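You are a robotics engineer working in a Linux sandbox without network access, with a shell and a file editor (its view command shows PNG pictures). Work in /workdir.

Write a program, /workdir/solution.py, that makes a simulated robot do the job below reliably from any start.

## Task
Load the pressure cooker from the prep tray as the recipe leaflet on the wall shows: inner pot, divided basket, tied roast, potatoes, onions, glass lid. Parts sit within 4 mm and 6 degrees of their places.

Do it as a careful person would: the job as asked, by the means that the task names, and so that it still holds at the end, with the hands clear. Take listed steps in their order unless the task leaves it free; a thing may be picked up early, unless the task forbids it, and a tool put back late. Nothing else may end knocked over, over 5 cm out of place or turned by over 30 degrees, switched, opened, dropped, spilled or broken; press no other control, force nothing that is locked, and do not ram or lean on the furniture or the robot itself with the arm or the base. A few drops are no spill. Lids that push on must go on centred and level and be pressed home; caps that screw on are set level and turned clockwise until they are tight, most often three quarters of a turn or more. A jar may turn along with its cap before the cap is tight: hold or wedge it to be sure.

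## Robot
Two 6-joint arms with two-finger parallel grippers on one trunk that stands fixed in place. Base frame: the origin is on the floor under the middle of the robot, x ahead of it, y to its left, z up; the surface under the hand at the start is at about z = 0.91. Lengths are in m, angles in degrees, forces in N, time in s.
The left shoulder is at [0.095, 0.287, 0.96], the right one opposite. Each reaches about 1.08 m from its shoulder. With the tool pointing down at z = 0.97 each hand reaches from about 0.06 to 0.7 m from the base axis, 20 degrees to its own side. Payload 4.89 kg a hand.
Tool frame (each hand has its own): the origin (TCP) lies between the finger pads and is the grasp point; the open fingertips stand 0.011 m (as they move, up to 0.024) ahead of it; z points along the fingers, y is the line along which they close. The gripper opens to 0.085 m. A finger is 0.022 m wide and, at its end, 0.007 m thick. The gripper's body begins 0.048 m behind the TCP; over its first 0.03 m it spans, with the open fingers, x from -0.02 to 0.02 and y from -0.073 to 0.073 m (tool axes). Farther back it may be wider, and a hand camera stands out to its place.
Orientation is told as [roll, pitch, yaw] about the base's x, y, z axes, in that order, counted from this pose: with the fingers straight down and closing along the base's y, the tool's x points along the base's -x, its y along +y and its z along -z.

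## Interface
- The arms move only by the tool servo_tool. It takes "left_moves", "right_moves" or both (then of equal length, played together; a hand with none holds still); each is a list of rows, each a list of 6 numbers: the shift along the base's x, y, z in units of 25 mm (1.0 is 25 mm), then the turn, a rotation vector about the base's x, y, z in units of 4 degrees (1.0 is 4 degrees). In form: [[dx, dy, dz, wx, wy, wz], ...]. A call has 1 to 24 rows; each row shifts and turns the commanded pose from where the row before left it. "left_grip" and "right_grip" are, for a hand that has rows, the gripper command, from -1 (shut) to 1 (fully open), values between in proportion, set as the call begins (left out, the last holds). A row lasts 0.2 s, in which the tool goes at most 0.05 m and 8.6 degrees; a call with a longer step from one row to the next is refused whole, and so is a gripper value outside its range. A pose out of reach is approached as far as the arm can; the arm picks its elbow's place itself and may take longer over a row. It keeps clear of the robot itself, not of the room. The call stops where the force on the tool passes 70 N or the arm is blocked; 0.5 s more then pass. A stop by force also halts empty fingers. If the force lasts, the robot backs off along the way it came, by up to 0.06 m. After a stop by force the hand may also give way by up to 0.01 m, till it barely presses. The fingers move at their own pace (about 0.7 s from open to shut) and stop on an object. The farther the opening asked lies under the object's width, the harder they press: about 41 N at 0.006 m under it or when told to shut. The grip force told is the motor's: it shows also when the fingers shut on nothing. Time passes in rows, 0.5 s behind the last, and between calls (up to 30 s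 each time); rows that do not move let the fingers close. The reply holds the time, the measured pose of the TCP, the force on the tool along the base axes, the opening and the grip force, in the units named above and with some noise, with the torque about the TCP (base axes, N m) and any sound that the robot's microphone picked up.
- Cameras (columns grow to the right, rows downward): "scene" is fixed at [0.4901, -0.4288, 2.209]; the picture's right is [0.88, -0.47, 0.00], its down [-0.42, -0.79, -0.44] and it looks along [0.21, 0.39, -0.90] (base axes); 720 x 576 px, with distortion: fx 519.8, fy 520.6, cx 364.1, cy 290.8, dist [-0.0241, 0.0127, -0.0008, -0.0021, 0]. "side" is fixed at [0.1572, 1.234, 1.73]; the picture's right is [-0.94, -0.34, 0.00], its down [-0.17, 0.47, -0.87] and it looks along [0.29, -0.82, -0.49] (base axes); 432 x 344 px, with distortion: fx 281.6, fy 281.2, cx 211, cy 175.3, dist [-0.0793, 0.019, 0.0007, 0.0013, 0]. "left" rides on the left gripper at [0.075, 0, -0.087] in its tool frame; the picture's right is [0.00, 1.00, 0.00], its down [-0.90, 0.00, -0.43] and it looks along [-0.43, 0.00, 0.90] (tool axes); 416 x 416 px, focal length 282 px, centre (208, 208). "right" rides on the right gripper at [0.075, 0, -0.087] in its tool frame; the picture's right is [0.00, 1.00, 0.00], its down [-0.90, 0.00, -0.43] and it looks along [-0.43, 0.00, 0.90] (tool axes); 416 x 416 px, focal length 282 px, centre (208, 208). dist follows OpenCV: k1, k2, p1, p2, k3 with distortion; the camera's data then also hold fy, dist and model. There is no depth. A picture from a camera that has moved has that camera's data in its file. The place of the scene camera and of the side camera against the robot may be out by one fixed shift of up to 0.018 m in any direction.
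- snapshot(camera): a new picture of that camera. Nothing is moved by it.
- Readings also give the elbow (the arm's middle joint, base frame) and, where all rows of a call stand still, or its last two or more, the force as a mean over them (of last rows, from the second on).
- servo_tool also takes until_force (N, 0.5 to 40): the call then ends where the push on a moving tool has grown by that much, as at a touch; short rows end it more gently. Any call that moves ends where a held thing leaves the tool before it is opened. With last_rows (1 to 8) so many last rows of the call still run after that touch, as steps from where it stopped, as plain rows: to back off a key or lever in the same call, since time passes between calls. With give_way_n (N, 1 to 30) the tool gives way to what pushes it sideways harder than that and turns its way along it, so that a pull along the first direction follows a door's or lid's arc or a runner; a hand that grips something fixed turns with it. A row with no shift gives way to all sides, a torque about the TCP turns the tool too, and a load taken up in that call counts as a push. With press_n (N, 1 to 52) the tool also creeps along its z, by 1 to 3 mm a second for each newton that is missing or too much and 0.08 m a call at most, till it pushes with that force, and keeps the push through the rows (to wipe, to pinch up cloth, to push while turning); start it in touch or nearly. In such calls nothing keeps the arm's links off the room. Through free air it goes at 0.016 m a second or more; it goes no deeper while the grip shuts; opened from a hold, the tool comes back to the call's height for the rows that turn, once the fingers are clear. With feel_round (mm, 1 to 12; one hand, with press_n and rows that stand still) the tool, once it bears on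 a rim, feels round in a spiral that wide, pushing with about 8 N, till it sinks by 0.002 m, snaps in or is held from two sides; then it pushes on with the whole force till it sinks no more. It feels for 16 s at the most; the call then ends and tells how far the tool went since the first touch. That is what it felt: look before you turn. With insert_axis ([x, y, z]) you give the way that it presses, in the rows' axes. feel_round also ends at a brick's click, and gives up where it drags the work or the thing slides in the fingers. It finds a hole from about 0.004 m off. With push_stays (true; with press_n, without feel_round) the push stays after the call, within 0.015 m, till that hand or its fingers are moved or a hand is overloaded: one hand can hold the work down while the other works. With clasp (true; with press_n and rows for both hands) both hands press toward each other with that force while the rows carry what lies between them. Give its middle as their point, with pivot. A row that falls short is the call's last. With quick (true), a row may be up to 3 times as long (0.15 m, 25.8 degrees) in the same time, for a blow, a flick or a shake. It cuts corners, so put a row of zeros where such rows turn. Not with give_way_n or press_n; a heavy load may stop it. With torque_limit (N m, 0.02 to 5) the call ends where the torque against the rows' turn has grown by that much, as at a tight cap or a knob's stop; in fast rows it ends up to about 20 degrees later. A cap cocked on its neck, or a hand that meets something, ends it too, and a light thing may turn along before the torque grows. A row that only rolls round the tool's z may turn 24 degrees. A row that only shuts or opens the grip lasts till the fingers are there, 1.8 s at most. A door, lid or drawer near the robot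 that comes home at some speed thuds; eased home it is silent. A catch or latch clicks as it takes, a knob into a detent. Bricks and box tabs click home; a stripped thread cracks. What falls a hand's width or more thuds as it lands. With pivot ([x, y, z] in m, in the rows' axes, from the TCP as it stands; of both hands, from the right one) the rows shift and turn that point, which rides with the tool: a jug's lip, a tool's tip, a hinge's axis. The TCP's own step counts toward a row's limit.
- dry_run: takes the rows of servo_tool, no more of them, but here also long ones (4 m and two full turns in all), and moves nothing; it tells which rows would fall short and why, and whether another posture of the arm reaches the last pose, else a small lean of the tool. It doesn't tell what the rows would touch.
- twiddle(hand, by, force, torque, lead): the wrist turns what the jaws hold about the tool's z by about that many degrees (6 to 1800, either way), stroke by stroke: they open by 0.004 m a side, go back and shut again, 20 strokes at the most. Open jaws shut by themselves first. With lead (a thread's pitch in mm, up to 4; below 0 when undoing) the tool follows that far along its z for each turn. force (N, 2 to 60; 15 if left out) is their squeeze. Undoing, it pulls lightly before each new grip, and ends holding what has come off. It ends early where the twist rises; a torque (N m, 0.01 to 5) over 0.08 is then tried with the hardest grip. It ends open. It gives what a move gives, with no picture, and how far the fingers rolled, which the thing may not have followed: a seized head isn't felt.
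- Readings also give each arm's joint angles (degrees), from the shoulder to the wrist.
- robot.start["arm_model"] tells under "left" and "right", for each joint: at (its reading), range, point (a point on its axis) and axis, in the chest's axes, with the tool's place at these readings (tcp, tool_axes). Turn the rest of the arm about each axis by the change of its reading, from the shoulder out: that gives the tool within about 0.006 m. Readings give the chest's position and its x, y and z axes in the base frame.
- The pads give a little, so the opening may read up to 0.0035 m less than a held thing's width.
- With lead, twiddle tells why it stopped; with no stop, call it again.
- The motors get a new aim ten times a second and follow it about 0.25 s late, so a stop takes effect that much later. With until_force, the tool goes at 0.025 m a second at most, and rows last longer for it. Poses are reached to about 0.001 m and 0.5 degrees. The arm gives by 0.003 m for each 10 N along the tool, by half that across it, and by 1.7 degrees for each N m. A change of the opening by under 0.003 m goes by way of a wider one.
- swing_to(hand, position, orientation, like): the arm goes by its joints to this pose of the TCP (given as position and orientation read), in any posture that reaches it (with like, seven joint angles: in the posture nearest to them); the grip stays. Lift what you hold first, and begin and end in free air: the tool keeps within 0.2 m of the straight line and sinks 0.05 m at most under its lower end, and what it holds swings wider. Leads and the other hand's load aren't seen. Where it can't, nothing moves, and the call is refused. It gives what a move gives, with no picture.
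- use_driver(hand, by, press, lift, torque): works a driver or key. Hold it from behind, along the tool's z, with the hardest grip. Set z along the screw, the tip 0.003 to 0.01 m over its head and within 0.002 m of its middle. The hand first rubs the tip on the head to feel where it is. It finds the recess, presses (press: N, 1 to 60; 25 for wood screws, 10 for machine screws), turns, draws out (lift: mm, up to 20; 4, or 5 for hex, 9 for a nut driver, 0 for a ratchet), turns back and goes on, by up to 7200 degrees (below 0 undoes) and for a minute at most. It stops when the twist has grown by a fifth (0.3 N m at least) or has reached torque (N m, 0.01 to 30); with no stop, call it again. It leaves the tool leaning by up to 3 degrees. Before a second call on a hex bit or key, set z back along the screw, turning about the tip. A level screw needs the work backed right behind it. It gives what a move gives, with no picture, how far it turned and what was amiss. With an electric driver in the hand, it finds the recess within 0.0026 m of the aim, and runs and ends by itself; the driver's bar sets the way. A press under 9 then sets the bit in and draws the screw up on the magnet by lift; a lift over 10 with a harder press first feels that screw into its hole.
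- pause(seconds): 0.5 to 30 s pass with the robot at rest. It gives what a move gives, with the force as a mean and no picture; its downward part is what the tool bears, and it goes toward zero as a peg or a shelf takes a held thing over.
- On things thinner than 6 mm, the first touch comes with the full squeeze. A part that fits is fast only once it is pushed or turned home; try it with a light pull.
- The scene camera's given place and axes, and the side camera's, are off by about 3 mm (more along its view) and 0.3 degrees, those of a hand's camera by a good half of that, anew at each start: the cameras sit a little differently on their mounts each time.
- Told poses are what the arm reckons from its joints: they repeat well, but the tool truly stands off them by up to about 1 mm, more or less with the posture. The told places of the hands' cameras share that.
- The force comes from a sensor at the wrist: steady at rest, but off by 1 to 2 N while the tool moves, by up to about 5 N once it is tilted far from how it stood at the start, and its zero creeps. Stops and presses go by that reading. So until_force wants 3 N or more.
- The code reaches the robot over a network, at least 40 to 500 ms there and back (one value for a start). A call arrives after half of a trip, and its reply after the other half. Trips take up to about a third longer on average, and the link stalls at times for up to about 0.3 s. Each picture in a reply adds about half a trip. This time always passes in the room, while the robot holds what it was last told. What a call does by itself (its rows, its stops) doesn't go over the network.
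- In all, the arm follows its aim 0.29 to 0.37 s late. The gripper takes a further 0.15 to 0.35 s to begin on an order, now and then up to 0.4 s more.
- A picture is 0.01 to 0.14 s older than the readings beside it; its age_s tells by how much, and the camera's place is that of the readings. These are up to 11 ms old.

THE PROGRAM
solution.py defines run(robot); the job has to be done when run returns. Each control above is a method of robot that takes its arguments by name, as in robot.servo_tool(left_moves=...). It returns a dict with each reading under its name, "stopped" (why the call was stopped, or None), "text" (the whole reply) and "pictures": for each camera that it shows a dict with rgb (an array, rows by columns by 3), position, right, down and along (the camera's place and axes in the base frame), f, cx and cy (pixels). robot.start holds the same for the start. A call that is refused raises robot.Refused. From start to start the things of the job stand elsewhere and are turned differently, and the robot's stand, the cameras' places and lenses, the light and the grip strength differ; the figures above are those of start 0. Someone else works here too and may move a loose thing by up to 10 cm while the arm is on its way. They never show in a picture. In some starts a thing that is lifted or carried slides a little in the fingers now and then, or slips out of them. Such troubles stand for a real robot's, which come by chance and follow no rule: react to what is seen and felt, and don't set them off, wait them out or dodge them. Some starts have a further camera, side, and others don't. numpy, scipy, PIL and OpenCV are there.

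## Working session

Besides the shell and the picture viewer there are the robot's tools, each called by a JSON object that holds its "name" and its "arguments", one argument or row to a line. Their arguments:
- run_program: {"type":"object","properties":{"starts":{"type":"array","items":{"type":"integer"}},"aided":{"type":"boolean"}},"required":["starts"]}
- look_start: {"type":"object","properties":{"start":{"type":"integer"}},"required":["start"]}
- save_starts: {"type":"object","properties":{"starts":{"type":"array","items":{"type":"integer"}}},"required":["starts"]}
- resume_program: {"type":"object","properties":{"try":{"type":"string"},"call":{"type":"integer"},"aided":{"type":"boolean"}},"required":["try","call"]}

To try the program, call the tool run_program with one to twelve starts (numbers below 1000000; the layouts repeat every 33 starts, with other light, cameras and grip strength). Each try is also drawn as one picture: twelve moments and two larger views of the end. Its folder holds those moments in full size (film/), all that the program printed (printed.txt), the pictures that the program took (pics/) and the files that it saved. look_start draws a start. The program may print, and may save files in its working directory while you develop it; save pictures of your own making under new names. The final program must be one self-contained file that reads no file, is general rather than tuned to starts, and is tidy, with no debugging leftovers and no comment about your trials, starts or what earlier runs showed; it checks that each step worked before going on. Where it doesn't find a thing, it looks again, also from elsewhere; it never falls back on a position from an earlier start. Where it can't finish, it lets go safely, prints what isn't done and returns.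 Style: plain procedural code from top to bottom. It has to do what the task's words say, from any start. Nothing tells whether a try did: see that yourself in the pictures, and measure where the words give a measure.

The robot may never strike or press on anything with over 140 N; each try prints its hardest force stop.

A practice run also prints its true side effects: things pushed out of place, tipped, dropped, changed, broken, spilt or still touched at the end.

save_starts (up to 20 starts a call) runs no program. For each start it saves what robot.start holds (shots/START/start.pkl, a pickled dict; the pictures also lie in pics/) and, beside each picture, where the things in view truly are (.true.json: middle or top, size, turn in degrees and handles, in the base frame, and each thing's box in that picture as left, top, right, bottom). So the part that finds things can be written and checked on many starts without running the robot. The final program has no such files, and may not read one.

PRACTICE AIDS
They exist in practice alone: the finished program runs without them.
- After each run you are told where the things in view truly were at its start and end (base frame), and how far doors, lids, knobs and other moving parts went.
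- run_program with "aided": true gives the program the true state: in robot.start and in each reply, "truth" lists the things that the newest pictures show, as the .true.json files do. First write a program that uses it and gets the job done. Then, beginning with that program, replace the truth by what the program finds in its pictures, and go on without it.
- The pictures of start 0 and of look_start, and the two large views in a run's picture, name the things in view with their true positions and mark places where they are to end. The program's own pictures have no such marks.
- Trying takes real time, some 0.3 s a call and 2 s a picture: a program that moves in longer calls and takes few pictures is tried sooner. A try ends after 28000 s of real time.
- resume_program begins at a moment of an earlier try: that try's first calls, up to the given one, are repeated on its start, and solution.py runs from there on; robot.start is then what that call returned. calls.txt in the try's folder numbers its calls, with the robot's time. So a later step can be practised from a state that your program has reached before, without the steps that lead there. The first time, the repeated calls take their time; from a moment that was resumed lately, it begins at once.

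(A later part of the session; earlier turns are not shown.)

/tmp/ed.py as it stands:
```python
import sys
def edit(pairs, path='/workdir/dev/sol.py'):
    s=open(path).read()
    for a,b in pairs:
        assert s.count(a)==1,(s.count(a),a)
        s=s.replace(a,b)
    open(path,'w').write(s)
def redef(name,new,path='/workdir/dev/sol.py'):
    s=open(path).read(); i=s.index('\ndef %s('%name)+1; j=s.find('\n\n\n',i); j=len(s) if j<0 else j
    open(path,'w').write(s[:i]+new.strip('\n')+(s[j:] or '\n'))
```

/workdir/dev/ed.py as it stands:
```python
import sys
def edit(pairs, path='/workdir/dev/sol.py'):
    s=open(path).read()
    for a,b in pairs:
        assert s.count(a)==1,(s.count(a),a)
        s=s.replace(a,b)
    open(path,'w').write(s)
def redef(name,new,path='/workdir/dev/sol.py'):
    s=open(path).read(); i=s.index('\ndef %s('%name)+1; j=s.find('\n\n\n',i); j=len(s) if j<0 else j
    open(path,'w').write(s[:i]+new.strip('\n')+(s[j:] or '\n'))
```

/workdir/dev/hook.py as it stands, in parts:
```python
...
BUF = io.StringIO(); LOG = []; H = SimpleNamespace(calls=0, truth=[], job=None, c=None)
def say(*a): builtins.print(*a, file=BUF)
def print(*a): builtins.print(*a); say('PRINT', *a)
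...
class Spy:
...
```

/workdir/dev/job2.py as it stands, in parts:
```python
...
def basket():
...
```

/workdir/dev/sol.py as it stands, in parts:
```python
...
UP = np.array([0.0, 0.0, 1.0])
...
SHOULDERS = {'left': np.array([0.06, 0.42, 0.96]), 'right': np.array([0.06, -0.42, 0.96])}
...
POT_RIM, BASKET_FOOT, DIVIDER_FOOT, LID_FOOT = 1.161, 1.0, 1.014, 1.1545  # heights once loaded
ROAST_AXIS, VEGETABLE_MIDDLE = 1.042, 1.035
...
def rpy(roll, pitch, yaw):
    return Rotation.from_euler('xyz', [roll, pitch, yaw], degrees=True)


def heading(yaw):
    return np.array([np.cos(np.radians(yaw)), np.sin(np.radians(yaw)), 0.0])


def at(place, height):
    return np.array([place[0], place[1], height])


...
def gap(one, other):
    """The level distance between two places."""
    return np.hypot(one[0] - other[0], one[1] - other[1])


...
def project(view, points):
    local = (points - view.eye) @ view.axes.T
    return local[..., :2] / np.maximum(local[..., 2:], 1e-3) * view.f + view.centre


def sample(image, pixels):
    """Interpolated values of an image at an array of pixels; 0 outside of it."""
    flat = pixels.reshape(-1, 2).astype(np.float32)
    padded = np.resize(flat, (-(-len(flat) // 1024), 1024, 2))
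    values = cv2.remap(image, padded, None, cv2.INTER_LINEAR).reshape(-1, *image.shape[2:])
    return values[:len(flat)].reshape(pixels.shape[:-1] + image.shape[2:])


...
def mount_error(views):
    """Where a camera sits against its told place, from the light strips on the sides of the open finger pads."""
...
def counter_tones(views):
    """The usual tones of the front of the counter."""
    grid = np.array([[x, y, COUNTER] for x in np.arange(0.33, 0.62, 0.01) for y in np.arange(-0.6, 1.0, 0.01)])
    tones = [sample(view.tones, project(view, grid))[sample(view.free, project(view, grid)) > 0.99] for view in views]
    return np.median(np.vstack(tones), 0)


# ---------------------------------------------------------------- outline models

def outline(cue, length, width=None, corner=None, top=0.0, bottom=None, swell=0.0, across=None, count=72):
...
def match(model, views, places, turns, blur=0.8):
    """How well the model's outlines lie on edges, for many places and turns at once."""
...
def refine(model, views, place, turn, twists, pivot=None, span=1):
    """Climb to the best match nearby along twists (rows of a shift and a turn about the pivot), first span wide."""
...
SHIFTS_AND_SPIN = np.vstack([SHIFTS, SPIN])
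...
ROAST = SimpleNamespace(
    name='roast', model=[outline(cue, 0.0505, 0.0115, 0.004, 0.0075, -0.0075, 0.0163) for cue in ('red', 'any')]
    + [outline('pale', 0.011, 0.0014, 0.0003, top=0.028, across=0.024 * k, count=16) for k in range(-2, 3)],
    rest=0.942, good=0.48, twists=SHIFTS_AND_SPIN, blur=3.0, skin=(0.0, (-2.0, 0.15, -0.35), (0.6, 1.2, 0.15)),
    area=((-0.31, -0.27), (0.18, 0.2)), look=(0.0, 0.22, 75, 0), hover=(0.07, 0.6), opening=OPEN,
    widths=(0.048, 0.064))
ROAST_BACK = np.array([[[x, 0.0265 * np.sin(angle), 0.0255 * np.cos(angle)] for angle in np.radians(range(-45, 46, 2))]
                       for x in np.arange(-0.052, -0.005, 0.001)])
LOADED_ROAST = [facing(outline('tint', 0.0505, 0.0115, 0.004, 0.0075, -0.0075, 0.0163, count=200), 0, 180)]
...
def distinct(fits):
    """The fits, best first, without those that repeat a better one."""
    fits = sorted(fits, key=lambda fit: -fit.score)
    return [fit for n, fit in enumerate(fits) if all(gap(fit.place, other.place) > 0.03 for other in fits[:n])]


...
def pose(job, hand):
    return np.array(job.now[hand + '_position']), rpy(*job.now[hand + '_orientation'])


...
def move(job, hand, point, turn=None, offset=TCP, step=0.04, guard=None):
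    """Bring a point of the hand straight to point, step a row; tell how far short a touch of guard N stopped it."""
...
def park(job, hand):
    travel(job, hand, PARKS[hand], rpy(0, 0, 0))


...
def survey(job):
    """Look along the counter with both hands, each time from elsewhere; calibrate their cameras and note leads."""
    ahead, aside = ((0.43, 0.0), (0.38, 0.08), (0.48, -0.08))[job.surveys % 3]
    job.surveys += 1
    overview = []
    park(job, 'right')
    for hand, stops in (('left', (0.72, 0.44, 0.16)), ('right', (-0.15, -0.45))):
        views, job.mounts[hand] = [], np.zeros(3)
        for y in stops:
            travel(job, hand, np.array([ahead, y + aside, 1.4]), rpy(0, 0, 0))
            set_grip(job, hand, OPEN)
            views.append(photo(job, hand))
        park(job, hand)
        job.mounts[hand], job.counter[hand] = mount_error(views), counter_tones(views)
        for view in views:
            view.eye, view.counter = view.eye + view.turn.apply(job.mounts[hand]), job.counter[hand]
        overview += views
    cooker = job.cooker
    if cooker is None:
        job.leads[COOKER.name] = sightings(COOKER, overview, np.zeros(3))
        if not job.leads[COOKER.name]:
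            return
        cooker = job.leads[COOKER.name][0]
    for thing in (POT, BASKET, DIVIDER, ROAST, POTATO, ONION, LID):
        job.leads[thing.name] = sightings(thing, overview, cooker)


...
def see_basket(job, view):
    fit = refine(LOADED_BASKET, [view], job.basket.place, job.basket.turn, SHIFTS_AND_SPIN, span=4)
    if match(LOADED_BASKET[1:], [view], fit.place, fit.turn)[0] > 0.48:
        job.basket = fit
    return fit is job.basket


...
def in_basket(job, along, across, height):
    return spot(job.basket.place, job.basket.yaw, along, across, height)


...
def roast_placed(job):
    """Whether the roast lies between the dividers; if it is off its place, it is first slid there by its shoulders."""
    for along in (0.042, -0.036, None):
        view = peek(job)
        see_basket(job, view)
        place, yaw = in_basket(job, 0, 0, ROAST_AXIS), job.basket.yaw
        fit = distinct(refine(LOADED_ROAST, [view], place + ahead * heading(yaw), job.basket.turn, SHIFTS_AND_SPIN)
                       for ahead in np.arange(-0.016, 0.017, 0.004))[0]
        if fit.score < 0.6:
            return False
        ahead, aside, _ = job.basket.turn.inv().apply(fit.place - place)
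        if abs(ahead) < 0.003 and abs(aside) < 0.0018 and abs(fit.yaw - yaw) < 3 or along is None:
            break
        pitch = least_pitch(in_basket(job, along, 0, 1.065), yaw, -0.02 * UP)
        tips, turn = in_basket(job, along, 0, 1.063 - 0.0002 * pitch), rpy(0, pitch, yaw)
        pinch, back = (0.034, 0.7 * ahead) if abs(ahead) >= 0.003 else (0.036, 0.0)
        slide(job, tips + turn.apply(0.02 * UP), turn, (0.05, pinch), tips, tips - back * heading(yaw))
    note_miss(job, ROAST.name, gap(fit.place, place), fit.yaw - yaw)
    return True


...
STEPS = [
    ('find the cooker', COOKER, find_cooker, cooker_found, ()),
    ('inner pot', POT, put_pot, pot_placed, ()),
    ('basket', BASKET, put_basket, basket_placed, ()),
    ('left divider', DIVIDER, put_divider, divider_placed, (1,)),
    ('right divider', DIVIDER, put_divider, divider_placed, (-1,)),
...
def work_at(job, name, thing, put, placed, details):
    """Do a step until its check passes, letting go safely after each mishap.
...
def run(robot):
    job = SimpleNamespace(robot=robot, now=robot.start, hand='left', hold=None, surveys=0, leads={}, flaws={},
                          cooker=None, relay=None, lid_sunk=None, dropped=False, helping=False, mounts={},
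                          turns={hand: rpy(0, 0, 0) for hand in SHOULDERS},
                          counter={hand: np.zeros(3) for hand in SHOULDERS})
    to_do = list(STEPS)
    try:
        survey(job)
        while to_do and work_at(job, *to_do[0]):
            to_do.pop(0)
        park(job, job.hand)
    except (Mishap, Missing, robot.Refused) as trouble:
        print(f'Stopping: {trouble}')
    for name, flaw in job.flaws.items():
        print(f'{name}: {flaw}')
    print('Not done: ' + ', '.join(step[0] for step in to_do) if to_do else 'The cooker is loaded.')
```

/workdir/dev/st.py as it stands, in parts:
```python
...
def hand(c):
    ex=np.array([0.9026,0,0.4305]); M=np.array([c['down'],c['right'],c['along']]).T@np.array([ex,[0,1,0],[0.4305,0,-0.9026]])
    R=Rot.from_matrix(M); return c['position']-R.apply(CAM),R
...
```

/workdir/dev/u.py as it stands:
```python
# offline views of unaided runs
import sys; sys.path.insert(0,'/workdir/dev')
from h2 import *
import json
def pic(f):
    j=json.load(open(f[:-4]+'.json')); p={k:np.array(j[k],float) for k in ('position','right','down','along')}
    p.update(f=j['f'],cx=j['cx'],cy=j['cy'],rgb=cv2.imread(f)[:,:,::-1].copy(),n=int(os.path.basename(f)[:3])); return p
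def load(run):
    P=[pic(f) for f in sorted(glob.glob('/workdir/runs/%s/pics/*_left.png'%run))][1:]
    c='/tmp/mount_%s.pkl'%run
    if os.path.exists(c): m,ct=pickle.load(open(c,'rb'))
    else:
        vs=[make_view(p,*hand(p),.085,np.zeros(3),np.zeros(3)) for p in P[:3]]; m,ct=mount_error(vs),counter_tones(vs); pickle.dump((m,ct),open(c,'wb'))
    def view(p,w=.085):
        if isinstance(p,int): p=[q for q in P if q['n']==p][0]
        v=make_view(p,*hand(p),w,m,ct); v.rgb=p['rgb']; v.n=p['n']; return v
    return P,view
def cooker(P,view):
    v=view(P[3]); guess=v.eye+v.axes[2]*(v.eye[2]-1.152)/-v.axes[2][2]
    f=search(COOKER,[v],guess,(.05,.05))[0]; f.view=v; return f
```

View /workdir/view/a.png

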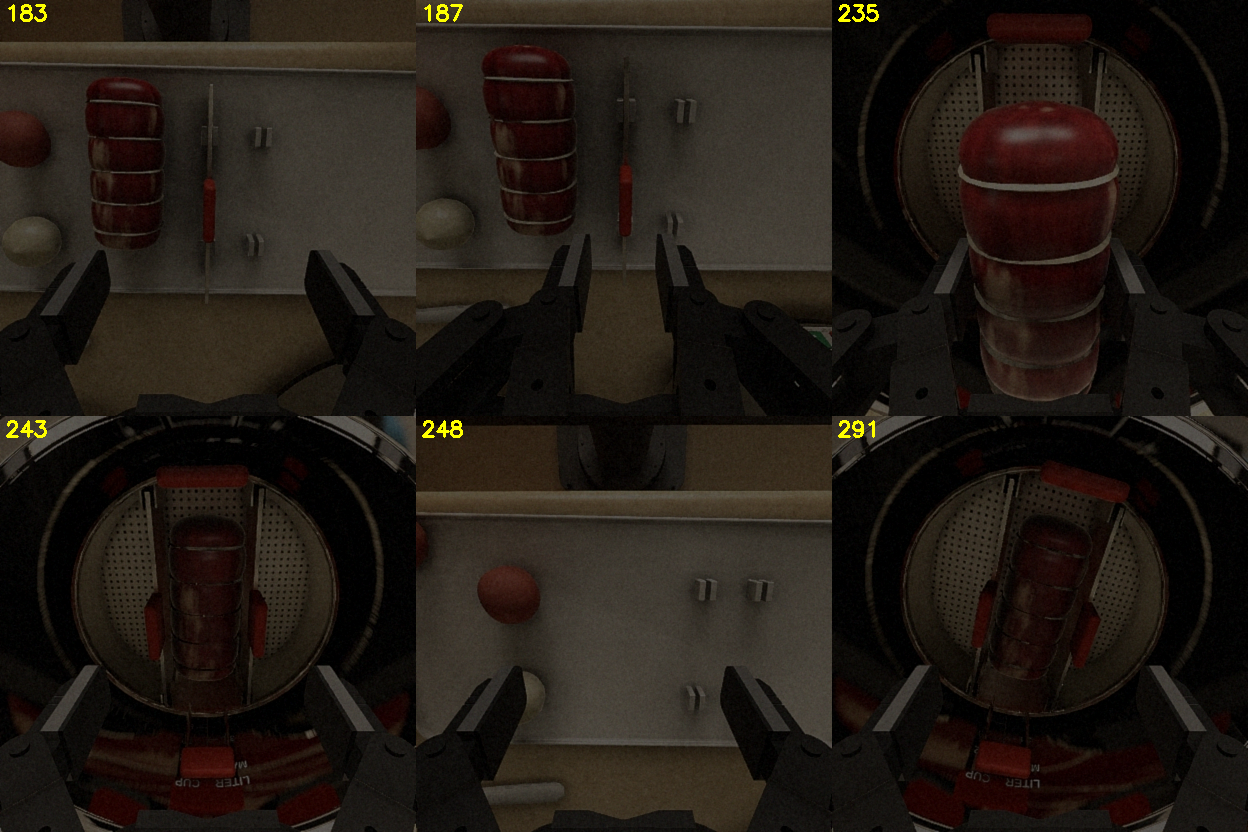

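```bash
cd /workdir && nproc && cat > dev/rp.py <<'EOF'
from u import *
from multiprocessing import Pool
def one(run):
    P,view=load(run); c=cooker(P,view).place
    out=[]
    job=SimpleNamespace(basket=SimpleNamespace(place=at(c,BASKET_FOOT),turn=rpy(0,0,-2),yaw=-2))
    for p in P:
        t,R=hand(p)
        if abs(t[2]-1.17)>0.002 or gap(t,c)>0.02 or R.apply(UP)[2]<0.9995: continue
        v=view(p)
        if not see_basket(job,v): continue
        place,yaw=in_basket(job,0,0,ROAST_AXIS),job.basket.yaw
        fit=distinct(refine(LOADED_ROAST,[v],place+a*heading(yaw),job.basket.turn,SHIFTS_AND_SPIN) for a in np.arange(-0.016,0.017,0.004))[0]
        ah,asd,_=job.basket.turn.inv().apply(fit.place-place)
        back=np.array([in_basket(job,a,b,1.065) for a in np.arange(-.04,.0401,.004) for b in np.arange(-.016,.0161,.004)])
        tn=np.median(sample(cv2.blur(v.tones,(5,5)),project(v,back)),0)-v.counter
        tw=match(ROAST.model[2:],[v],fit.place,fit.turn)[0]
        out.append('%d: s%.2f (%.1f %.1f %.1f) red%.2f tw%.2f br%.1f'%(p['n'],fit.score,ah*1e3,asd*1e3,fit.yaw-yaw,tn[1],tw,tn[0]+v.counter[0]))
    return run+'\n   '+'\n   '.join(out)
if __name__=='__main__':
    runs=sorted(os.path.basename(d) for a in sys.argv[1:] for d in glob.glob('/workdir/runs/%s*'%a))
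    with Pool(4) as p:
        for r in p.imap(one,runs): print(r)
EOF
cd dev && OMP_NUM_THREADS=1 python rp.py 067
```

```text
2
067_start727
   128: s0.44 (-19.4 8.4 -0.3) red0.06 tw0.04 br4.9
   145: s0.40 (-20.9 -3.5 -4.7) red0.05 tw-0.03 br5.1
   181: s0.41 (-21.3 -1.5 -1.5) red0.06 tw-0.00 br5.0
   249: s0.43 (-20.9 5.4 -3.3) red0.08 tw-0.02 br5.1
   430: s0.96 (-0.3 -0.6 -1.7) red0.54 tw0.03 br4.4
067_start729
   129: s0.49 (-18.1 -6.5 1.2) red-0.00 tw0.03 br4.9
   146: s0.42 (-19.0 9.6 1.6) red-0.01 tw-0.00 br5.0
   182: s0.42 (-19.5 1.4 -0.5) red-0.01 tw0.01 br5.0
   218: s0.45 (-19.5 2.5 -0.3) red-0.00 tw0.01 br5.0
   248: s1.04 (-1.3 0.6 -3.0) red0.43 tw0.35 br4.3
   265: s0.99 (-1.3 1.0 -2.4) red0.44 tw0.30 br4.3
   492: s0.99 (-1.6 0.5 -1.4) red0.44 tw0.30 br4.2
067_start731
   114: s0.39 (-20.0 -1.5 -2.5) red0.01 tw-0.00 br4.9
   131: s0.45 (-21.0 1.4 1.5) red0.00 tw-0.01 br4.9
   169: s0.40 (-20.0 1.3 1.4) red0.01 tw0.02 br5.1
   205: s0.45 (-19.8 1.2 1.1) red0.01 tw0.02 br5.0
   234: s0.98 (0.3 1.2 0.3) red0.43 tw0.41 br4.4
   410: s0.92 (0.5 1.8 -0.1) red0.43 tw0.23 br4.3
067_start733
   143: s0.42 (-17.1 -6.7 -1.4) red0.05 tw-0.00 br5.0
   159: s0.39 (-21.0 1.4 0.7) red0.04 tw0.00 br5.0
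   196: s0.35 (-19.3 -2.9 1.4) red0.03 tw0.01 br5.0
   232: s0.40 (-19.8 4.3 -2.7) red0.04 tw0.00 br5.0
   259: s0.97 (-0.9 -0.8 -3.9) red0.47 tw0.24 br4.4
   430: s0.94 (-0.8 -0.7 -2.0) red0.47 tw0.25 br4.2
067_start736
   125: s0.41 (-18.8 1.6 -3.2) red0.02 tw-0.00 br3.7
   179: s0.38 (-19.9 -7.6 1.5) red0.03 tw-0.02 br3.7
   215: s0.48 (-19.9 2.5 -0.3) red0.04 tw0.05 br3.8
   243: s0.50 (0.3 -0.0 -4.3) red0.49 tw-0.13 br3.2
   291: s0.41 (0.0 -0.3 -3.4) red0.48 tw-0.07 br3.1
067_start739
   128: s0.44 (-18.8 1.2 -2.9) red0.01 tw-0.00 br5.2
   145: s0.43 (-19.5 -5.4 -2.9) red0.01 tw0.01 br5.1
   181: s0.47 (-19.3 -3.4 -0.7) red0.02 tw0.01 br5.1
   217: s0.44 (-19.0 5.6 -3.5) red0.02 tw-0.01 br5.2
   247: s0.86 (-0.3 1.1 -0.8) red0.47 tw0.35 br4.6
   435: s0.89 (-0.3 1.2 -0.5) red0.46 tw0.31 br4.5
067_start742
   114: s0.45 (-19.1 3.0 0.7) red0.00 tw0.02 br5.0
   131: s0.41 (-19.3 3.0 0.6) red-0.00 tw0.01 br5.0
   169: s0.37 (-20.0 -3.0 0.3) red-0.00 tw0.01 br5.1
   206: s0.39 (-20.4 1.3 1.0) red0.00 tw0.00 br5.0
   234: s1.00 (0.7 0.2 -0.3) red0.42 tw0.16 br4.4
   495: s0.98 (1.0 0.3 -0.3) red0.43 tw0.21 br4.3
067_start745
   136: s0.41 (-18.6 8.5 0.6) red0.01 tw0.00 br5.1
   153: s0.44 (-21.0 -4.0 1.4) red0.00 tw-0.00 br5.2
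   191: s0.46 (-21.4 1.7 3.6) red0.01 tw0.00 br5.2
   226: s0.45 (-21.1 -0.8 -0.5) red0.01 tw0.00 br5.2
   257: s0.90 (1.9 -0.7 -0.1) red0.44 tw0.27 br4.6
   475: s0.90 (1.3 -0.2 0.3) red0.45 tw0.40 br4.5
   490: s0.93 (2.4 -0.2 -1.4) red0.45 tw0.12 br4.4
   506: s0.96 (1.4 -0.6 0.1) red0.44 tw0.32 br4.5
067_start748
   165: s0.42 (-19.2 -2.4 -0.1) red0.01 tw0.00 br5.1
   201: s0.44 (-19.0 2.3 0.6) red0.02 tw0.01 br5.2
   231: s1.03 (0.6 0.5 -1.4) red0.48 tw0.24 br4.4
   410: s0.98 (0.3 0.4 -2.3) red0.48 tw0.42 br4.4
   426: s1.02 (0.2 0.4 -2.1) red0.49 tw0.21 br4.5
067_start751
   
067_start754
   151: s0.45 (-18.2 -2.1 3.4) red0.03 tw0.00 br4.9
   168: s0.48 (-21.4 -2.3 -2.7) red0.02 tw0.02 br5.0
   204: s0.51 (-21.5 5.9 -1.5) red0.02 tw0.02 br5.0
   241: s0.54 (-21.3 -0.1 -0.5) red0.03 tw0.01 br5.0
   261: s0.52 (-21.2 0.4 -0.6) red0.03 tw0.01 br5.0
   313: s0.96 (1.3 -0.5 -1.2) red0.46 tw0.15 br4.4
   574: s0.98 (1.0 -0.7 -1.3) red0.46 tw0.17 br4.4
   589: s0.98 (0.8 -0.8 -1.5) red0.46 tw0.24 br4.4
067_start757
   114: s0.47 (-17.5 -1.6 1.3) red0.04 tw0.00 br5.0
   131: s0.47 (-19.2 -10.3 -2.7) red0.04 tw-0.01 br5.0
   169: s0.46 (-18.8 -2.4 0.3) red0.05 tw0.01 br5.0
   206: s0.47 (-18.9 -2.7 1.5) red0.06 tw0.01 br4.9
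   288: s0.96 (-0.1 -0.3 -2.1) red0.50 tw0.49 br4.3
   456: s0.95 (-0.3 -0.3 -2.2) red0.50 tw0.48 br4.2
   471: s0.96 (0.1 -0.2 -2.3) red0.50 tw0.22 br4.2
```

```bash
cd /workdir && cat > dev/gr.py <<'EOF'
from u import *
for run in sorted(os.path.basename(d) for a in sys.argv[1:] for d in glob.glob('/workdir/runs/%s*'%a)):
    fs=sorted(glob.glob('/workdir/runs/%s/pics/*_left.png'%run))
    g=[];b=[];g2=[]
    for f in fs[1:]:
        j=json.load(open(f[:-4]+'.json'))
        z=j['position'][2]
        if abs(z-1.257)>0.002 and len(g2)>=3: continue
        rgb=cv2.imread(f)[:,:,::-1].astype(np.float32); L=np.log(rgb+10); r=L[...,0]-L[...,1]
        n=np.median(np.abs(r-cv2.blur(r,(5,5)))[60:300,100:316])
        if len(g2)<3: g2.append(n)
        else: g.append(n); b.append(np.median(rgb[60:300,100:316]))
    print(run,'survey %.4f'%np.median(g2),'peek %.4f %.4f'%(np.min(g),np.max(g)),'bright %d'%np.median(b),flush=True)
EOF
cd dev && python gr.py 067 055 049 044 | sort -k6 -n | tail -50; grep -n "" ../runs/067_start736/calls.txt | sed -n 200,216p; cat ../runs/067_start736/pics/243_left.json | head -40; cat x11.py | head -80; cat t1.py; cat hook.py
```

```text
044_start330 survey 0.0070 peek 0.0094 0.0103 bright 99
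044_start332 survey 0.0042 peek 0.0047 0.0132 bright 63
044_start333 survey 0.0045 peek 0.0076 0.0132 bright 67
044_start335 survey 0.0054 peek 0.0081 0.0184 bright 70
200:200 501.2 s servo_tool
201:201 502.6 s servo_tool
202:202 504.4 s servo_tool
203:203 507.7 s servo_tool
204:204 508.1 s snapshot
205:205 510.8 s servo_tool
206:206 515.5 s servo_tool
207:207 518.2 s servo_tool
208:208 518.6 s snapshot
209:209 520.8 s servo_tool
210:210 523.4 s servo_tool
211:211 529.3 s servo_tool
212:212 532.5 s servo_tool
213:213 532.9 s snapshot
214:214 536.8 s servo_tool
215:215 537.2 s snapshot
216:216 541.0 s servo_tool
{"position": [0.6301, 0.2618, 1.2587], "right": [0.0333, 0.9994, 0.0047], "down": [0.9032, -0.0321, 0.428], "along": [0.4279, -0.01, -0.9037], "f": 282.4, "cx": 208.0, "cy": 208.0, "age_s": 0.027}

CASES = {720: ([0.001, 0.0022, -0.002], [4.936, 0.0749, 0.177], [0.7647, 0.4582, 1.152]),
         330: ([-0.0008, -0.0006, -0.0008], [5.002, 0.0706, 0.193], [0.7153, 0.3087, 1.152])}
def mkjob(robot, n):
    m, ct, c = map(np.array, CASES[n])
    job = SimpleNamespace(robot=Spy(robot), now=robot.start, hand='left', hold=None, surveys=1, leads={'divider': []}, flaws={}, cooker=c, yaw=-2.0, glance=0,
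                          relay=None, lid_sunk=None, dropped=True, helping=False, mounts={'left': m}, counter={'left': ct}, lifted=False)
    job.turns = {hand: rpy(*job.now[hand + '_orientation']) for hand in SHOULDERS}
    job.basket = SimpleNamespace(place=at(job.cooker, 1.0), turn=rpy(0, 0, -2), yaw=-2.0); H.job = job; H.c = at(c, 0)
    return job
def dividers(job):
    return [(x['centre'], x['yaw'], x['tilt']) for x in H.truth if 'divider' in x['name']]
_seek = seek_fallen
def seek_fallen(job):
    t = time.process_time(); f = _seek(job); say('SEEK', f and (f.place.round(4).tolist(), f.turn.as_euler('xyz', degrees=True), round(f.score, 2)), dividers(job), time.process_time() - t); return f
_move = move
def move(job, hand, *a, **k):
    try: return _move(job, hand, *a, **k)
    finally:
        if job.helping: say('   mv', hand, _state(job, hand), job.now[hand + '_joint angles'], job.now['left_force'])
_set = set_grip
def set_grip(job, hand, w):
    _set(job, hand, w)
    if job.helping: say('   grip', hand, _state(job, hand), job.now['left_force'], job.now['left_torque'], job.now['left_gripper_width'])
_ref = refine
def refine(model, *a, **k):
    f = _ref(model, *a, **k)
    if model is WHOLE_FALLEN and H.job.helping: say('   refit', f.place.round(4).tolist(), f.turn.as_euler('xyz', degrees=True), round(f.score, 2), dividers(H.job))
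    return f
def run(robot):
    try: trial(robot)
    except Exception: say(traceback.format_exc())
    finally: pickle.dump(LOG, open('log.pkl', 'wb')); open('notes.txt', 'w').write(BUF.getvalue()); builtins.print(BUF.getvalue())
def trial(robot):
    job = mkjob(robot, 720); job.basket.place = np.array([0.766, 0.458, 1.0])
    job.tries_left = 7
    try: put_divider(job, -1)
    except (Mishap, robot.Refused) as m: say('MISHAP', m); return
    say('placed', divider_placed(job, -1), dividers(job))


# ======== dev hook (logging only)
import builtins, inspect, io, pickle, traceback, time
np.set_printoptions(precision=1, suppress=True, linewidth=220)
BUF = io.StringIO(); LOG = []; H = SimpleNamespace(calls=0, truth=[], job=None, c=None)
def say(*a): builtins.print(*a, file=BUF)
def print(*a): builtins.print(*a); say('PRINT', *a)
TRUE = {'cooker': ('pressure cooker', .121), 'inner pot': ('inner pot', .083), 'basket': ('roasting basket', -.065), 'divider': ('basket divider', -.041),
        'roast': ('tied roast', 0), 'potato': ('red potato', 0), 'onion': ('white onion', 0), 'lid': ('glass lid', -.0245)}
def callers(n=3):
    f = [s.function for s in inspect.stack(0) if not s.function.startswith(('_', '<')) and s.function not in ('callers', 'run', 'work_at')]
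    f = f[:next((i for i, x in enumerate(f) if x not in globals()), len(f))]
    return '<'.join(f[:n])
class Spy:
    def __init__(s, r): s.r = r; s.start = r.start; s.Refused = r.Refused
    def __getattr__(s, k):
        def _f(**kw):
            H.calls += 1; out = getattr(s.r, k)(**kw)
            if k == 'snapshot':
                t = out.get('truth', []); H.truth = t if isinstance(t, list) else t['things']; cam = kw['camera']; j = H.job
                LOG.append(dict(tag=callers(5), call=H.calls, cam=cam, pic=dict(out['pictures'][cam]), truth=H.truth, now={a: b for a, b in j.now.items() if a not in ('pictures', 'truth', 'arm_model')}, mount=j.mounts.get(cam), counter=j.counter.get(cam)))
                for x in H.truth:
                    if x['name'] == 'pressure cooker' and H.c is None: H.c = at(x['centre'], 0)
            return out
        return _f
def mm(v): return str(np.round(np.array(v) * 1000, 1).tolist()).replace(' ', '')
def _wrap(name, after):
    f = globals()[name]
    def _g(*a, **k):
        try: out = f(*a, **k)
        except Mishap as e:
            if name == 'servo': say('   #%d MISHAP' % H.calls, callers(), str(e)[:60], _state(a[0], a[1]))
            raise
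        after(out, *a, **k); return out
    globals()[name] = _g
def _state(j, h):
    r = j.now; return 't%.0f p%s o%s F%s w%.4f g%.0f %s' % (r['time_s'], mm(r[h + '_position'] - (H.c if H.c is not None else 0)), r[h + '_orientation'], r[h + '_force'], r[h + '_gripper_width'], r[h + '_grip_force'], [l for l in r['text'].split('\n') if 'hud' in l or 'ound:' in l] or '')
def _fit(out, model, views, *a, **k):
    c = callers()
    if 'search' in c or 'seek_fallen' in c: return
    th = [t for t in (COOKER, POT, BASKET, DIVIDER, ROAST, POTATO, ONION, LID) if t.model is model or t is BASKET and (model is LOADED_BASKET or model is COVERED_BASKET) or t is ROAST and model is LOADED_ROAST or t is POT and model is HELD_POT or t is LID and model[0] is LID.model[1]]
    if th: _report(c, th[0], out, ' last %.2f' % match(model, views[-1:], out.place, out.turn)[0] if len(views) > 1 else '')
def _report(c, th, out, extra=''):
    n, dz = TRUE[th.name]; t = sorted([x for x in H.truth if x['name'] == n], key=lambda x: gap(x['centre'], out.place))
    s = '   #%d %s %s score %.2f%s' % (H.calls, c, th.name, out.score, extra)
    if t:
        t = t[0]; s += ' err %s' % mm(out.place - t['centre'] - dz * UP) + (' yaw %.1f' % axis_yaw(out.yaw - t['yaw'] - (0 if th is ROAST else 90)) if len(th.twists) > 2 else '')
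        s += ' TRUE %s y%d t%d' % (mm(np.array(t['centre']) - (H.c if H.c is not None else 0)), t['yaw'], t['tilt'])
    say(s)
_wrap('refine', _fit)
_wrap('centring', lambda out, *a: say('   centring', mm(out[0]), '%.1f' % out[1]))
_wrap('look_closely', lambda out, j, h, th, g, a: _report('close ' + h, th, out) if out else say('   #%d close: no' % H.calls, th.name, g.round(2).tolist()))
_wrap('servo', lambda out, j, h, *a, **k: out and say('   #%d touch' % H.calls, callers(), _state(j, h)))
_wrap('squeeze', lambda out, j, th: say('   #%d shut' % H.calls, _state(j, j.hand)))
_wrap('survey', lambda out, j: say('#%d survey' % H.calls, {k: [p[:2].round(2).tolist() for p in v] for k, v in j.leads.items()}, {k: mm(v) for k, v in j.mounts.items()}))
_wrap('press_down', lambda out, j, rows: say('   press', len(rows), _state(j, 'left')))
_wrap('see_vegetables', lambda out, j, side: [_report('veg', POTATO if side < 0 else ONION, f, ' rel %s' % mm(j.basket.turn.inv().apply(f.place - j.basket.place)[:2])) for f in out])
_wrap('roast_roll', lambda out, a, b: say('   ROLL', out, 'ncc %.2f' % max(marbling(b, x / 1000, out) @ marbling(a) for x in range(-4, 5)), 'along', mm([a.along, b.along])))
_wrap('vent_spin', lambda out, *a: say('   vent', out))
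_wrap('free_yaw', lambda out, *a: say('   yaw', out))
_release = release
def release(job, *a): say('   #%d release' % H.calls, callers(), _state(job, job.hand)); _release(job, *a)
_work_at, _survey, _run = work_at, survey, run
def work_at(job, name, *a): say('#%d STEP' % H.calls, name, 't%.0f' % job.now['time_s']); return _work_at(job, name, *a)
def survey(job): H.job = job; _survey(job)
def run(robot):
    try: _run(Spy(robot))
    except Exception: print(traceback.format_exc())
    finally: pickle.dump(LOG, open('log.pkl', 'wb')); open('notes.txt', 'w').write(BUF.getvalue())Traceback (most recent call last):
  File "/workdir/dev/gr.py", line 13, in <module>
    print(run,'survey %.4f'%np.median(g2),'peek %.4f %.4f'%(np.min(g),np.max(g)),'bright %d'%np.median(b),flush=True)
                                                            ~~~~~~^^^
    return _wrapreduction(a, np.minimum, 'min', axis, None, out,
                          keepdims=keepdims, initial=initial, where=where)
    return ufunc.reduce(obj, axis, dtype, out, **passkwargs)
           ~~~~~~~~~~~~^^^^^^^^^^^^^^^^^^^^^^^^^^^^^^^^^^^^^
ValueError: zero-size array to reduction operation minimum which has no identity
```

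```bash
cd /workdir/dev && sed -i 's/abs(z-1.257)>0.002/abs(z-1.2575)>0.004/; s/^    print(run,/    if g: print(run,/' gr.py && python gr.py 067 055 049 044 | sort -k6 -n | awk 'NR%3==0 || NR>40'; sed -n 707,718p sol.py; sed -n 765,781p sol.py; sed -n 1135,1215p sol.py; grep -n "photo(" sol.py
```

```text
049_start685 survey 0.0040 peek 0.0108 0.0111 bright 64
055_start712 survey 0.0038 peek 0.0048 0.0141 bright 59
055_start714 survey 0.0061 peek 0.0147 0.0150 bright 63
055_start708 survey 0.0037 peek 0.0054 0.0157 bright 77
067_start733 survey 0.0047 peek 0.0069 0.0161 bright 71
049_start670 survey 0.0047 peek 0.0062 0.0169 bright 63
044_start341 survey 0.0046 peek 0.0075 0.0178 bright 69
067_start754 survey 0.0050 peek 0.0088 0.0179 bright 64
055_start707 survey 0.0072 peek 0.0183 0.0187 bright 60
055_start715 survey 0.0057 peek 0.0068 0.0197 bright 73
067_start745 survey 0.0068 peek 0.0079 0.0207 bright 83
049_start677 survey 0.0056 peek 0.0116 0.0214 bright 59
067_start727 survey 0.0068 peek 0.0095 0.0240 bright 83
067_start729 survey 0.0080 peek 0.0105 0.0244 bright 61
049_start687 survey 0.0075 peek 0.0120 0.0253 bright 73
044_start354 survey 0.0088 peek 0.0166 0.0267 bright 57
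049_start686 survey 0.0086 peek 0.0155 0.0286 bright 44
049_start676 survey 0.0106 peek 0.0177 0.0300 bright 64
067_start736 survey 0.0255 peek 0.0284 0.0398 bright 21
def find_cooker(job):
    fit = find(job, COOKER)
    yaws = np.arange(-45, 45, 0.25)
    turns = Rotation.from_rotvec(np.outer(yaws + 90, UP), degrees=True)
    job.cooker = fit.place
    job.yaw = yaws[match(HANDLES, [fit.view], np.tile(fit.place, (len(yaws), 1)), turns, 1.3).argmax()]


def cooker_found(job):
    return job.cooker is not None


def pot_placed(job, slack=0.0015):
    """Whether the pot is in the cooker; if it is off the middle, it is first slid there by its rim."""
    azimuth = job.yaw - FACET / 2
    for tries_left in range(3, -1, -1):
        view = look_at_cooker(job)
        fit = refine(POT.model, [view], at(job.cooker, POT_RIM), rpy(0, 0, 0), SHIFTS, span=4)
        if match(POT.model[:1], [view], fit.place, fit.turn)[0] < 0.76:
            return False
        job.pot = fit.place
        if gap(job.pot, job.cooker) < slack or not tries_left:
            break
        tcp = at(job.pot - 0.1118 * heading(azimuth), 1.178)
        slide(job, tcp, rpy(0, 0, 90 + azimuth), (0.03, 0), job.pot, job.cooker)
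    note_miss(job, POT.name, gap(job.pot, job.cooker))
    return True


def take_lid(job, fit):
    return grasp(job, LID, fit, fit.place + 0.035 * UP, rpy(0, -25, 25), 0.017)


def vent_spin(job, fit):
    """The turn that brings the lid's vent to the cooker's right, where the lid's flats face the pot's."""
    spins = np.arange(-40, 40, 0.5)
    scores = match(VENT, [fit.view], [fit.place + 0.085 * heading(job.yaw - 91.7 - spin) for spin in spins], fit.turn)
    return spins[scores.argmax()] if scores.max() > 0.45 else 0


def press_down(job, rows):
    """Play rows with a light push downward; give the height of the TCP after them."""
    for first in range(0, len(rows), 24):
        servo(job, 'left', rows[first:first + 24], press_n=8, insert_axis=[0, 0, -1])
    return height_of(job)


def seat_lid(job, turn):
    """Feel the height of the pot's rim, then stir the held lid about on it, at several turns, until it sinks in."""
    offset, still = job.hold.offset, np.zeros((8, 6))
    aside = job.pot + 0.01 * turn.apply([0, 1, 0])
    move(job, 'left', at(aside, POT_RIM + 0.015), turn, offset, step=0.01)
    check_hold(job)
    lower(job, 'left', at(aside, POT_RIM - 0.005), turn, offset, step=0.003, guard=5)
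    on_rim = height_of(job)
    stir = rows_between([(0.0028 * sway * heading(30 * n), rpy(0, 0, 2 * sway * np.sin(0.4 * n)))
                         for n, sway in enumerate(np.sin(np.linspace(0, np.pi, 49)))])
    for spin in FACET * np.array([0, 0.25, -0.25, 0.5, 0]):
        move(job, 'left', at(pose(job, 'left')[0], on_rim + 0.005), step=0.004)
        turned = rpy(0, 0, spin) * turn
        move(job, 'left', at(job.pot - turned.apply(offset), on_rim + 0.003), turned, step=0.004)
        job.lid_sunk = any(press_down(job, rows) < on_rim - 0.0057 for rows in (still, stir))
        if job.lid_sunk:
            break
    release(job, LID.opening, 1.3)


def put_lid(job):
    """Centre the load and put right what has rolled, then take the lid by its knob and seat it in the pot's mouth."""
    if job.lid_sunk is None:
        basket_placed(job, 0.0014)
        for thing, side in ((POTATO, -1), (ONION, 1)):
            vegetable_placed(job, thing, side, -1, 0.0025)
        job.lid_sunk = False
    fit = find(job, LID)
    spin = vent_spin(job, fit)
    hold = take_lid(job, fit)
    lift(job, hold.tcp[2] + 0.035)
    clear = np.array([min(hold.tcp[0], job.cooker[0] - 0.12), hold.tcp[1], hold.tcp[2] + 0.06])
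    move(job, 'left', clear, step=0.02)
    move(job, 'left', at(clear, 1.25), step=0.025)
    check_hold(job)
    move(job, 'left', at(job.pot, 1.195), rpy(0, 0, spin) * hold.turn, hold.offset, step=0.025)
    seat_lid(job, job.turns['left'])


def centring(job, lid):
    """The shift and spin of the seated lid that bring it, and the basket seen through it, into line with the cooker."""
    basket = refine(COVERED_BASKET, [lid.view], at(lid.place, BASKET_FOOT), rpy(0, 0, job.yaw), SHIFTS_AND_SPIN, span=3)
    if basket.score < 0.4 or gap(basket.place, lid.place) > 0.006:
        return at(job.cooker - lid.place, 0) - [0.0009, 0, 0], 0.0
    return at(job.cooker - (lid.place + 2 * basket.place) / 3, 0) - [0.0006, 0, 0], job.yaw - basket.yaw


def lid_placed(job):
    """Whether the lid is on the pot; it is first seated again if it has not sunk in, and centres the load."""
    for tries_left in range(4, -1, -1):
        view = look_at_cooker(job)
        start = at(job.pot, LID_FOOT if job.lid_sunk else POT_RIM - 0.001)
        knob = refine(LID.model[1:], [view], start, rpy(0, 0, 0), SHIFTS, span=8)
        if knob.score < 0.67:
            return False
        fit = refine(LID.model, [view], knob.place, knob.turn, SHIFTS)
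        fit.view = view
        by, spin = centring(job, fit)
        if job.lid_sunk and np.linalg.norm(by) < 0.0012 and abs(spin) < 1.2 or not tries_left:
            break
        hold = take_lid(job, fit)
        if job.lid_sunk:
            tcp, turn = pose(job, 'left')
474:def photo(job, hand):
490:            views.append(photo(job, hand))
516:    return photo(job, hand)
574:    view = photo(job, 'left')
589:    view = photo(job, hand)
746:    swung = refine(HELD_POT, [photo(job, 'left')], at(tcp + 0.109 * heading(azimuth), POT.rest), fit.turn,
979:    view = photo(job, 'left')
```

```bash
cd /workdir/dev && cat > e67.py <<'EOF'
from ed import *
edit([
('''def photo(job, hand):
    picture = job.robot.snapshot(camera=hand)['pictures'][hand]
''','''def photo(job, hand):
    pictures = [job.robot.snapshot(camera=hand)['pictures'][hand] for _ in range(job.shots[hand])]
    picture = dict(pictures[0], rgb=np.mean([picture['rgb'] for picture in pictures], 0))
'''),
('''        views, job.mounts[hand] = [], np.zeros(3)
''','''        views, job.mounts[hand], job.shots[hand] = [], np.zeros(3), 1
'''),
('''        job.mounts[hand], job.counter[hand] = mount_error(views), counter_tones(views)
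''','''        job.mounts[hand], job.counter[hand] = mount_error(views), counter_tones(views)
        job.shots[hand] = shots_needed(views)
'''),
('''# ---------------------------------------------------------------- outline models
''','''def shots_needed(views):
    """How many pictures of this camera must be averaged to even out its grain."""
    redness = np.vstack([view.tones[60:300, 100:316, 1] for view in views])
    grain = np.median(np.abs(redness - cv2.blur(redness, (5, 5))))
    return int(np.clip(np.ceil((grain / 0.012) ** 2), 1, 6))


# ---------------------------------------------------------------- outline models
'''),
('''        if fit.score < 0.6:
            return False
        ahead, aside''','''        redness = sample(view.tones[..., 1], project(view, fit.place + ROAST_BACK)) - view.counter[1]
        if fit.score < 0.4 or np.median(redness) < 0.22:
            return False
        ahead, aside'''),
('''dropped=False, helping=False, mounts={},''','''dropped=False, helping=False, mounts={}, shots={},'''),
])
EOF
python e67.py && diff sol_066.py sol.py; cat > /tmp/chk.py <<'EOF'
import sys; sys.path.insert(0,'/workdir/dev')
import rp, re
src=open('/workdir/dev/rp.py').read().replace("tn=np.median(sample(cv2.blur(v.tones,(5,5)),project(v,back)),0)-v.counter","tn=np.median(sample(v.tones,project(v,fit.place+ROAST_BACK)).reshape(-1,3),0)-v.counter")
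open('/workdir/dev/rp.py','w').write(src)
EOF
python /tmp/chk.py; python - <<'EOF'
import sys; sys.path.insert(0,'/workdir/dev')
from u import *
P,view=load('067_start736'); print(cooker(P,view).place.round(4).tolist(), pickle.load(open('/tmp/mount_067_start736.pkl','rb'))[0].tolist(), shots_needed([view(p) for p in P[:3]]))
EOF
cat > t3.py <<'EOF'

def run(robot):
    job = SimpleNamespace(robot=Spy(robot), now=robot.start, hand='left', hold=None, surveys=0, leads={}, flaws={},
                          cooker=np.array([0.7153, 0.2597, 1.152]), relay=np.array([0.374, 0.003, 0.942]), lid_sunk=None, dropped=False, helping=False, mounts={}, shots={},
                          counter={hand: np.zeros(3) for hand in SHOULDERS}, yaw=-2.0, glance=0)
    job.turns = {hand: rpy(*job.now[hand + '_orientation']) for hand in SHOULDERS}
    job.basket = SimpleNamespace(place=at(job.cooker, 1.0), turn=rpy(0, 0, -1), yaw=-1.0); H.job = job
    job.pot = at(job.cooker, POT_RIM)
    try:
        move(job, 'left', at(pose(job, 'left')[0], 1.25))
        survey(job); say('SHOTS', job.shots)
        say('ROAST', roast_placed(job))
        for step in STEPS[6:]:
            if not work_at(job, *step): break
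        park(job, job.hand); say(job.flaws)
    except Exception: say(traceback.format_exc())
    finally: pickle.dump(LOG, open('log.pkl', 'wb')); open('notes.txt', 'w').write(BUF.getvalue())
EOF
cat sol.py hook.py t3.py > ../solution.py
```

```text
160a161,167
> def shots_needed(views):
>     """How many pictures of this camera must be averaged to even out its grain."""
>     redness = np.vstack([view.tones[60:300, 100:316, 1] for view in views])
>     grain = np.median(np.abs(redness - cv2.blur(redness, (5, 5))))
>     return int(np.clip(np.ceil((grain / 0.012) ** 2), 1, 6))
> 
> 
475c482,483
<     picture = job.robot.snapshot(camera=hand)['pictures'][hand]
---
>     pictures = [job.robot.snapshot(camera=hand)['pictures'][hand] for _ in range(job.shots[hand])]
>     picture = dict(pictures[0], rgb=np.mean([picture['rgb'] for picture in pictures], 0))
486c494
<         views, job.mounts[hand] = [], np.zeros(3)
---
>         views, job.mounts[hand], job.shots[hand] = [], np.zeros(3), 1
492a501
>         job.shots[hand] = shots_needed(views)
1034c1043,1044
<         if fit.score < 0.6:
---
>         redness = sample(view.tones[..., 1], project(view, fit.place + ROAST_BACK)) - view.counter[1]
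>         if fit.score < 0.4 or np.median(redness) < 0.22:
1270c1280
<                           cooker=None, relay=None, lid_sunk=None, dropped=False, helping=False, mounts={},
---
>                           cooker=None, relay=None, lid_sunk=None, dropped=False, helping=False, mounts={}, shots={},
[0.7146, 0.259, 1.152] [0.0, 0.0004, -0.0002] 5
```

{"name": "resume_program", "arguments": {
  "try": "067_start736",
  "call": 206,
  "aided": true
}}

```text
start 736: the program ran to its end; ended at 1517 s after 473 calls; force stops 0; side effects: none; picture: runs/068_start736/film.png
truly, at the start (base frame, m): inner pot middle [0.436, 0.61, 0.992], turned -85.0 degrees; roasting basket middle [0.379, 0.36, 0.977], turned 114.0 degrees; basket divider middle [0.4, 0.114, 0.955], turned -91.0 degrees; basket divider middle [0.399, 0.069, 0.955], turned -91.0 degrees; tied roast middle [0.374, 0.003, 0.942], turned 177.0 degrees; red potato middle [0.351, -0.086, 0.935], turned -91.0 degrees; white onion middle [0.441, -0.089, 0.936], turned -91.0 degrees; red potato middle [0.312, -0.171, 0.935], turned -108.0 degrees; white onion middle [0.446, -0.272, 0.932], turned 44.0 degrees; glass lid middle [0.704, 0.556, 0.935], turned -90.0 degrees; minus key middle [0.56, 0.309, 1.068], slid to -0.0 (shut 0.0, open 0.002); plus key middle [0.557, 0.222, 1.068], slid to -0.0 (shut 0.0, open 0.002); rice key middle [0.56, 0.301, 1.022], slid to -0.0 (shut 0.0, open 0.002); meat key middle [0.558, 0.266, 1.022], slid to -0.0 (shut 0.0, open 0.002); steam key middle [0.557, 0.23, 1.022], slid to -0.0 (shut 0.0, open 0.002); sear key middle [0.56, 0.301, 0.993], slid to -0.0 (shut 0.0, open 0.002)
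truly, at the end (base frame, m): inner pot middle [0.717, 0.261, 1.078], turned -92.0 degrees; roasting basket middle [0.717, 0.261, 1.065], turned 88.0 degrees; basket divider middle [0.717, 0.297, 1.055], turned -92.0 degrees; basket divider middle [0.716, 0.226, 1.055], turned -92.0 degrees; tied roast middle [0.715, 0.261, 1.042], turned 176.0 degrees; red potato middle [0.741, 0.197, 1.035], turned -175.0 degrees; white onion middle [0.694, 0.326, 1.036], turned 29.0 degrees; red potato middle [0.69, 0.2, 1.035], turned 137.0 degrees; white onion middle [0.745, 0.325, 1.036], turned 116.0 degrees; glass lid middle [0.717, 0.261, 1.179], turned -92.0 degrees
truly, parts that move: minus key slides from 0 (shut) to 2 (open) mm: -0 at the start, -0 to -0 on the way, -0 at the end; plus key slides from 0 (shut) to 2 (open) mm: -0 at the start, -0 to -0 on the way, -0 at the end; rice key slides from 0 (shut) to 2 (open) mm: -0 at the start, -0 to -0 on the way, -0 at the end; meat key slides from 0 (shut) to 2 (open) mm: -0 at the start, -0 to -0 on the way, -0 at the end; steam key slides from 0 (shut) to 2 (open) mm: -0 at the start, -0 to -0 on the way, -0 at the end; sear key slides from 0 (shut) to 2 (open) mm: -0 at the start, -0 to -0 on the way, -0 at the end; box front inner flap turns from 0 (shut) to 150 (open) degrees: -0 at the start, -0 to -0 on the way, -0 at the end; box near outer flap turns from 0 (shut) to 150 (open) degrees: 6.4 at the start, 6.4 to 6.4 on the way, 6.4 at the end
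second onion: the onion is no longer where it was seen
```

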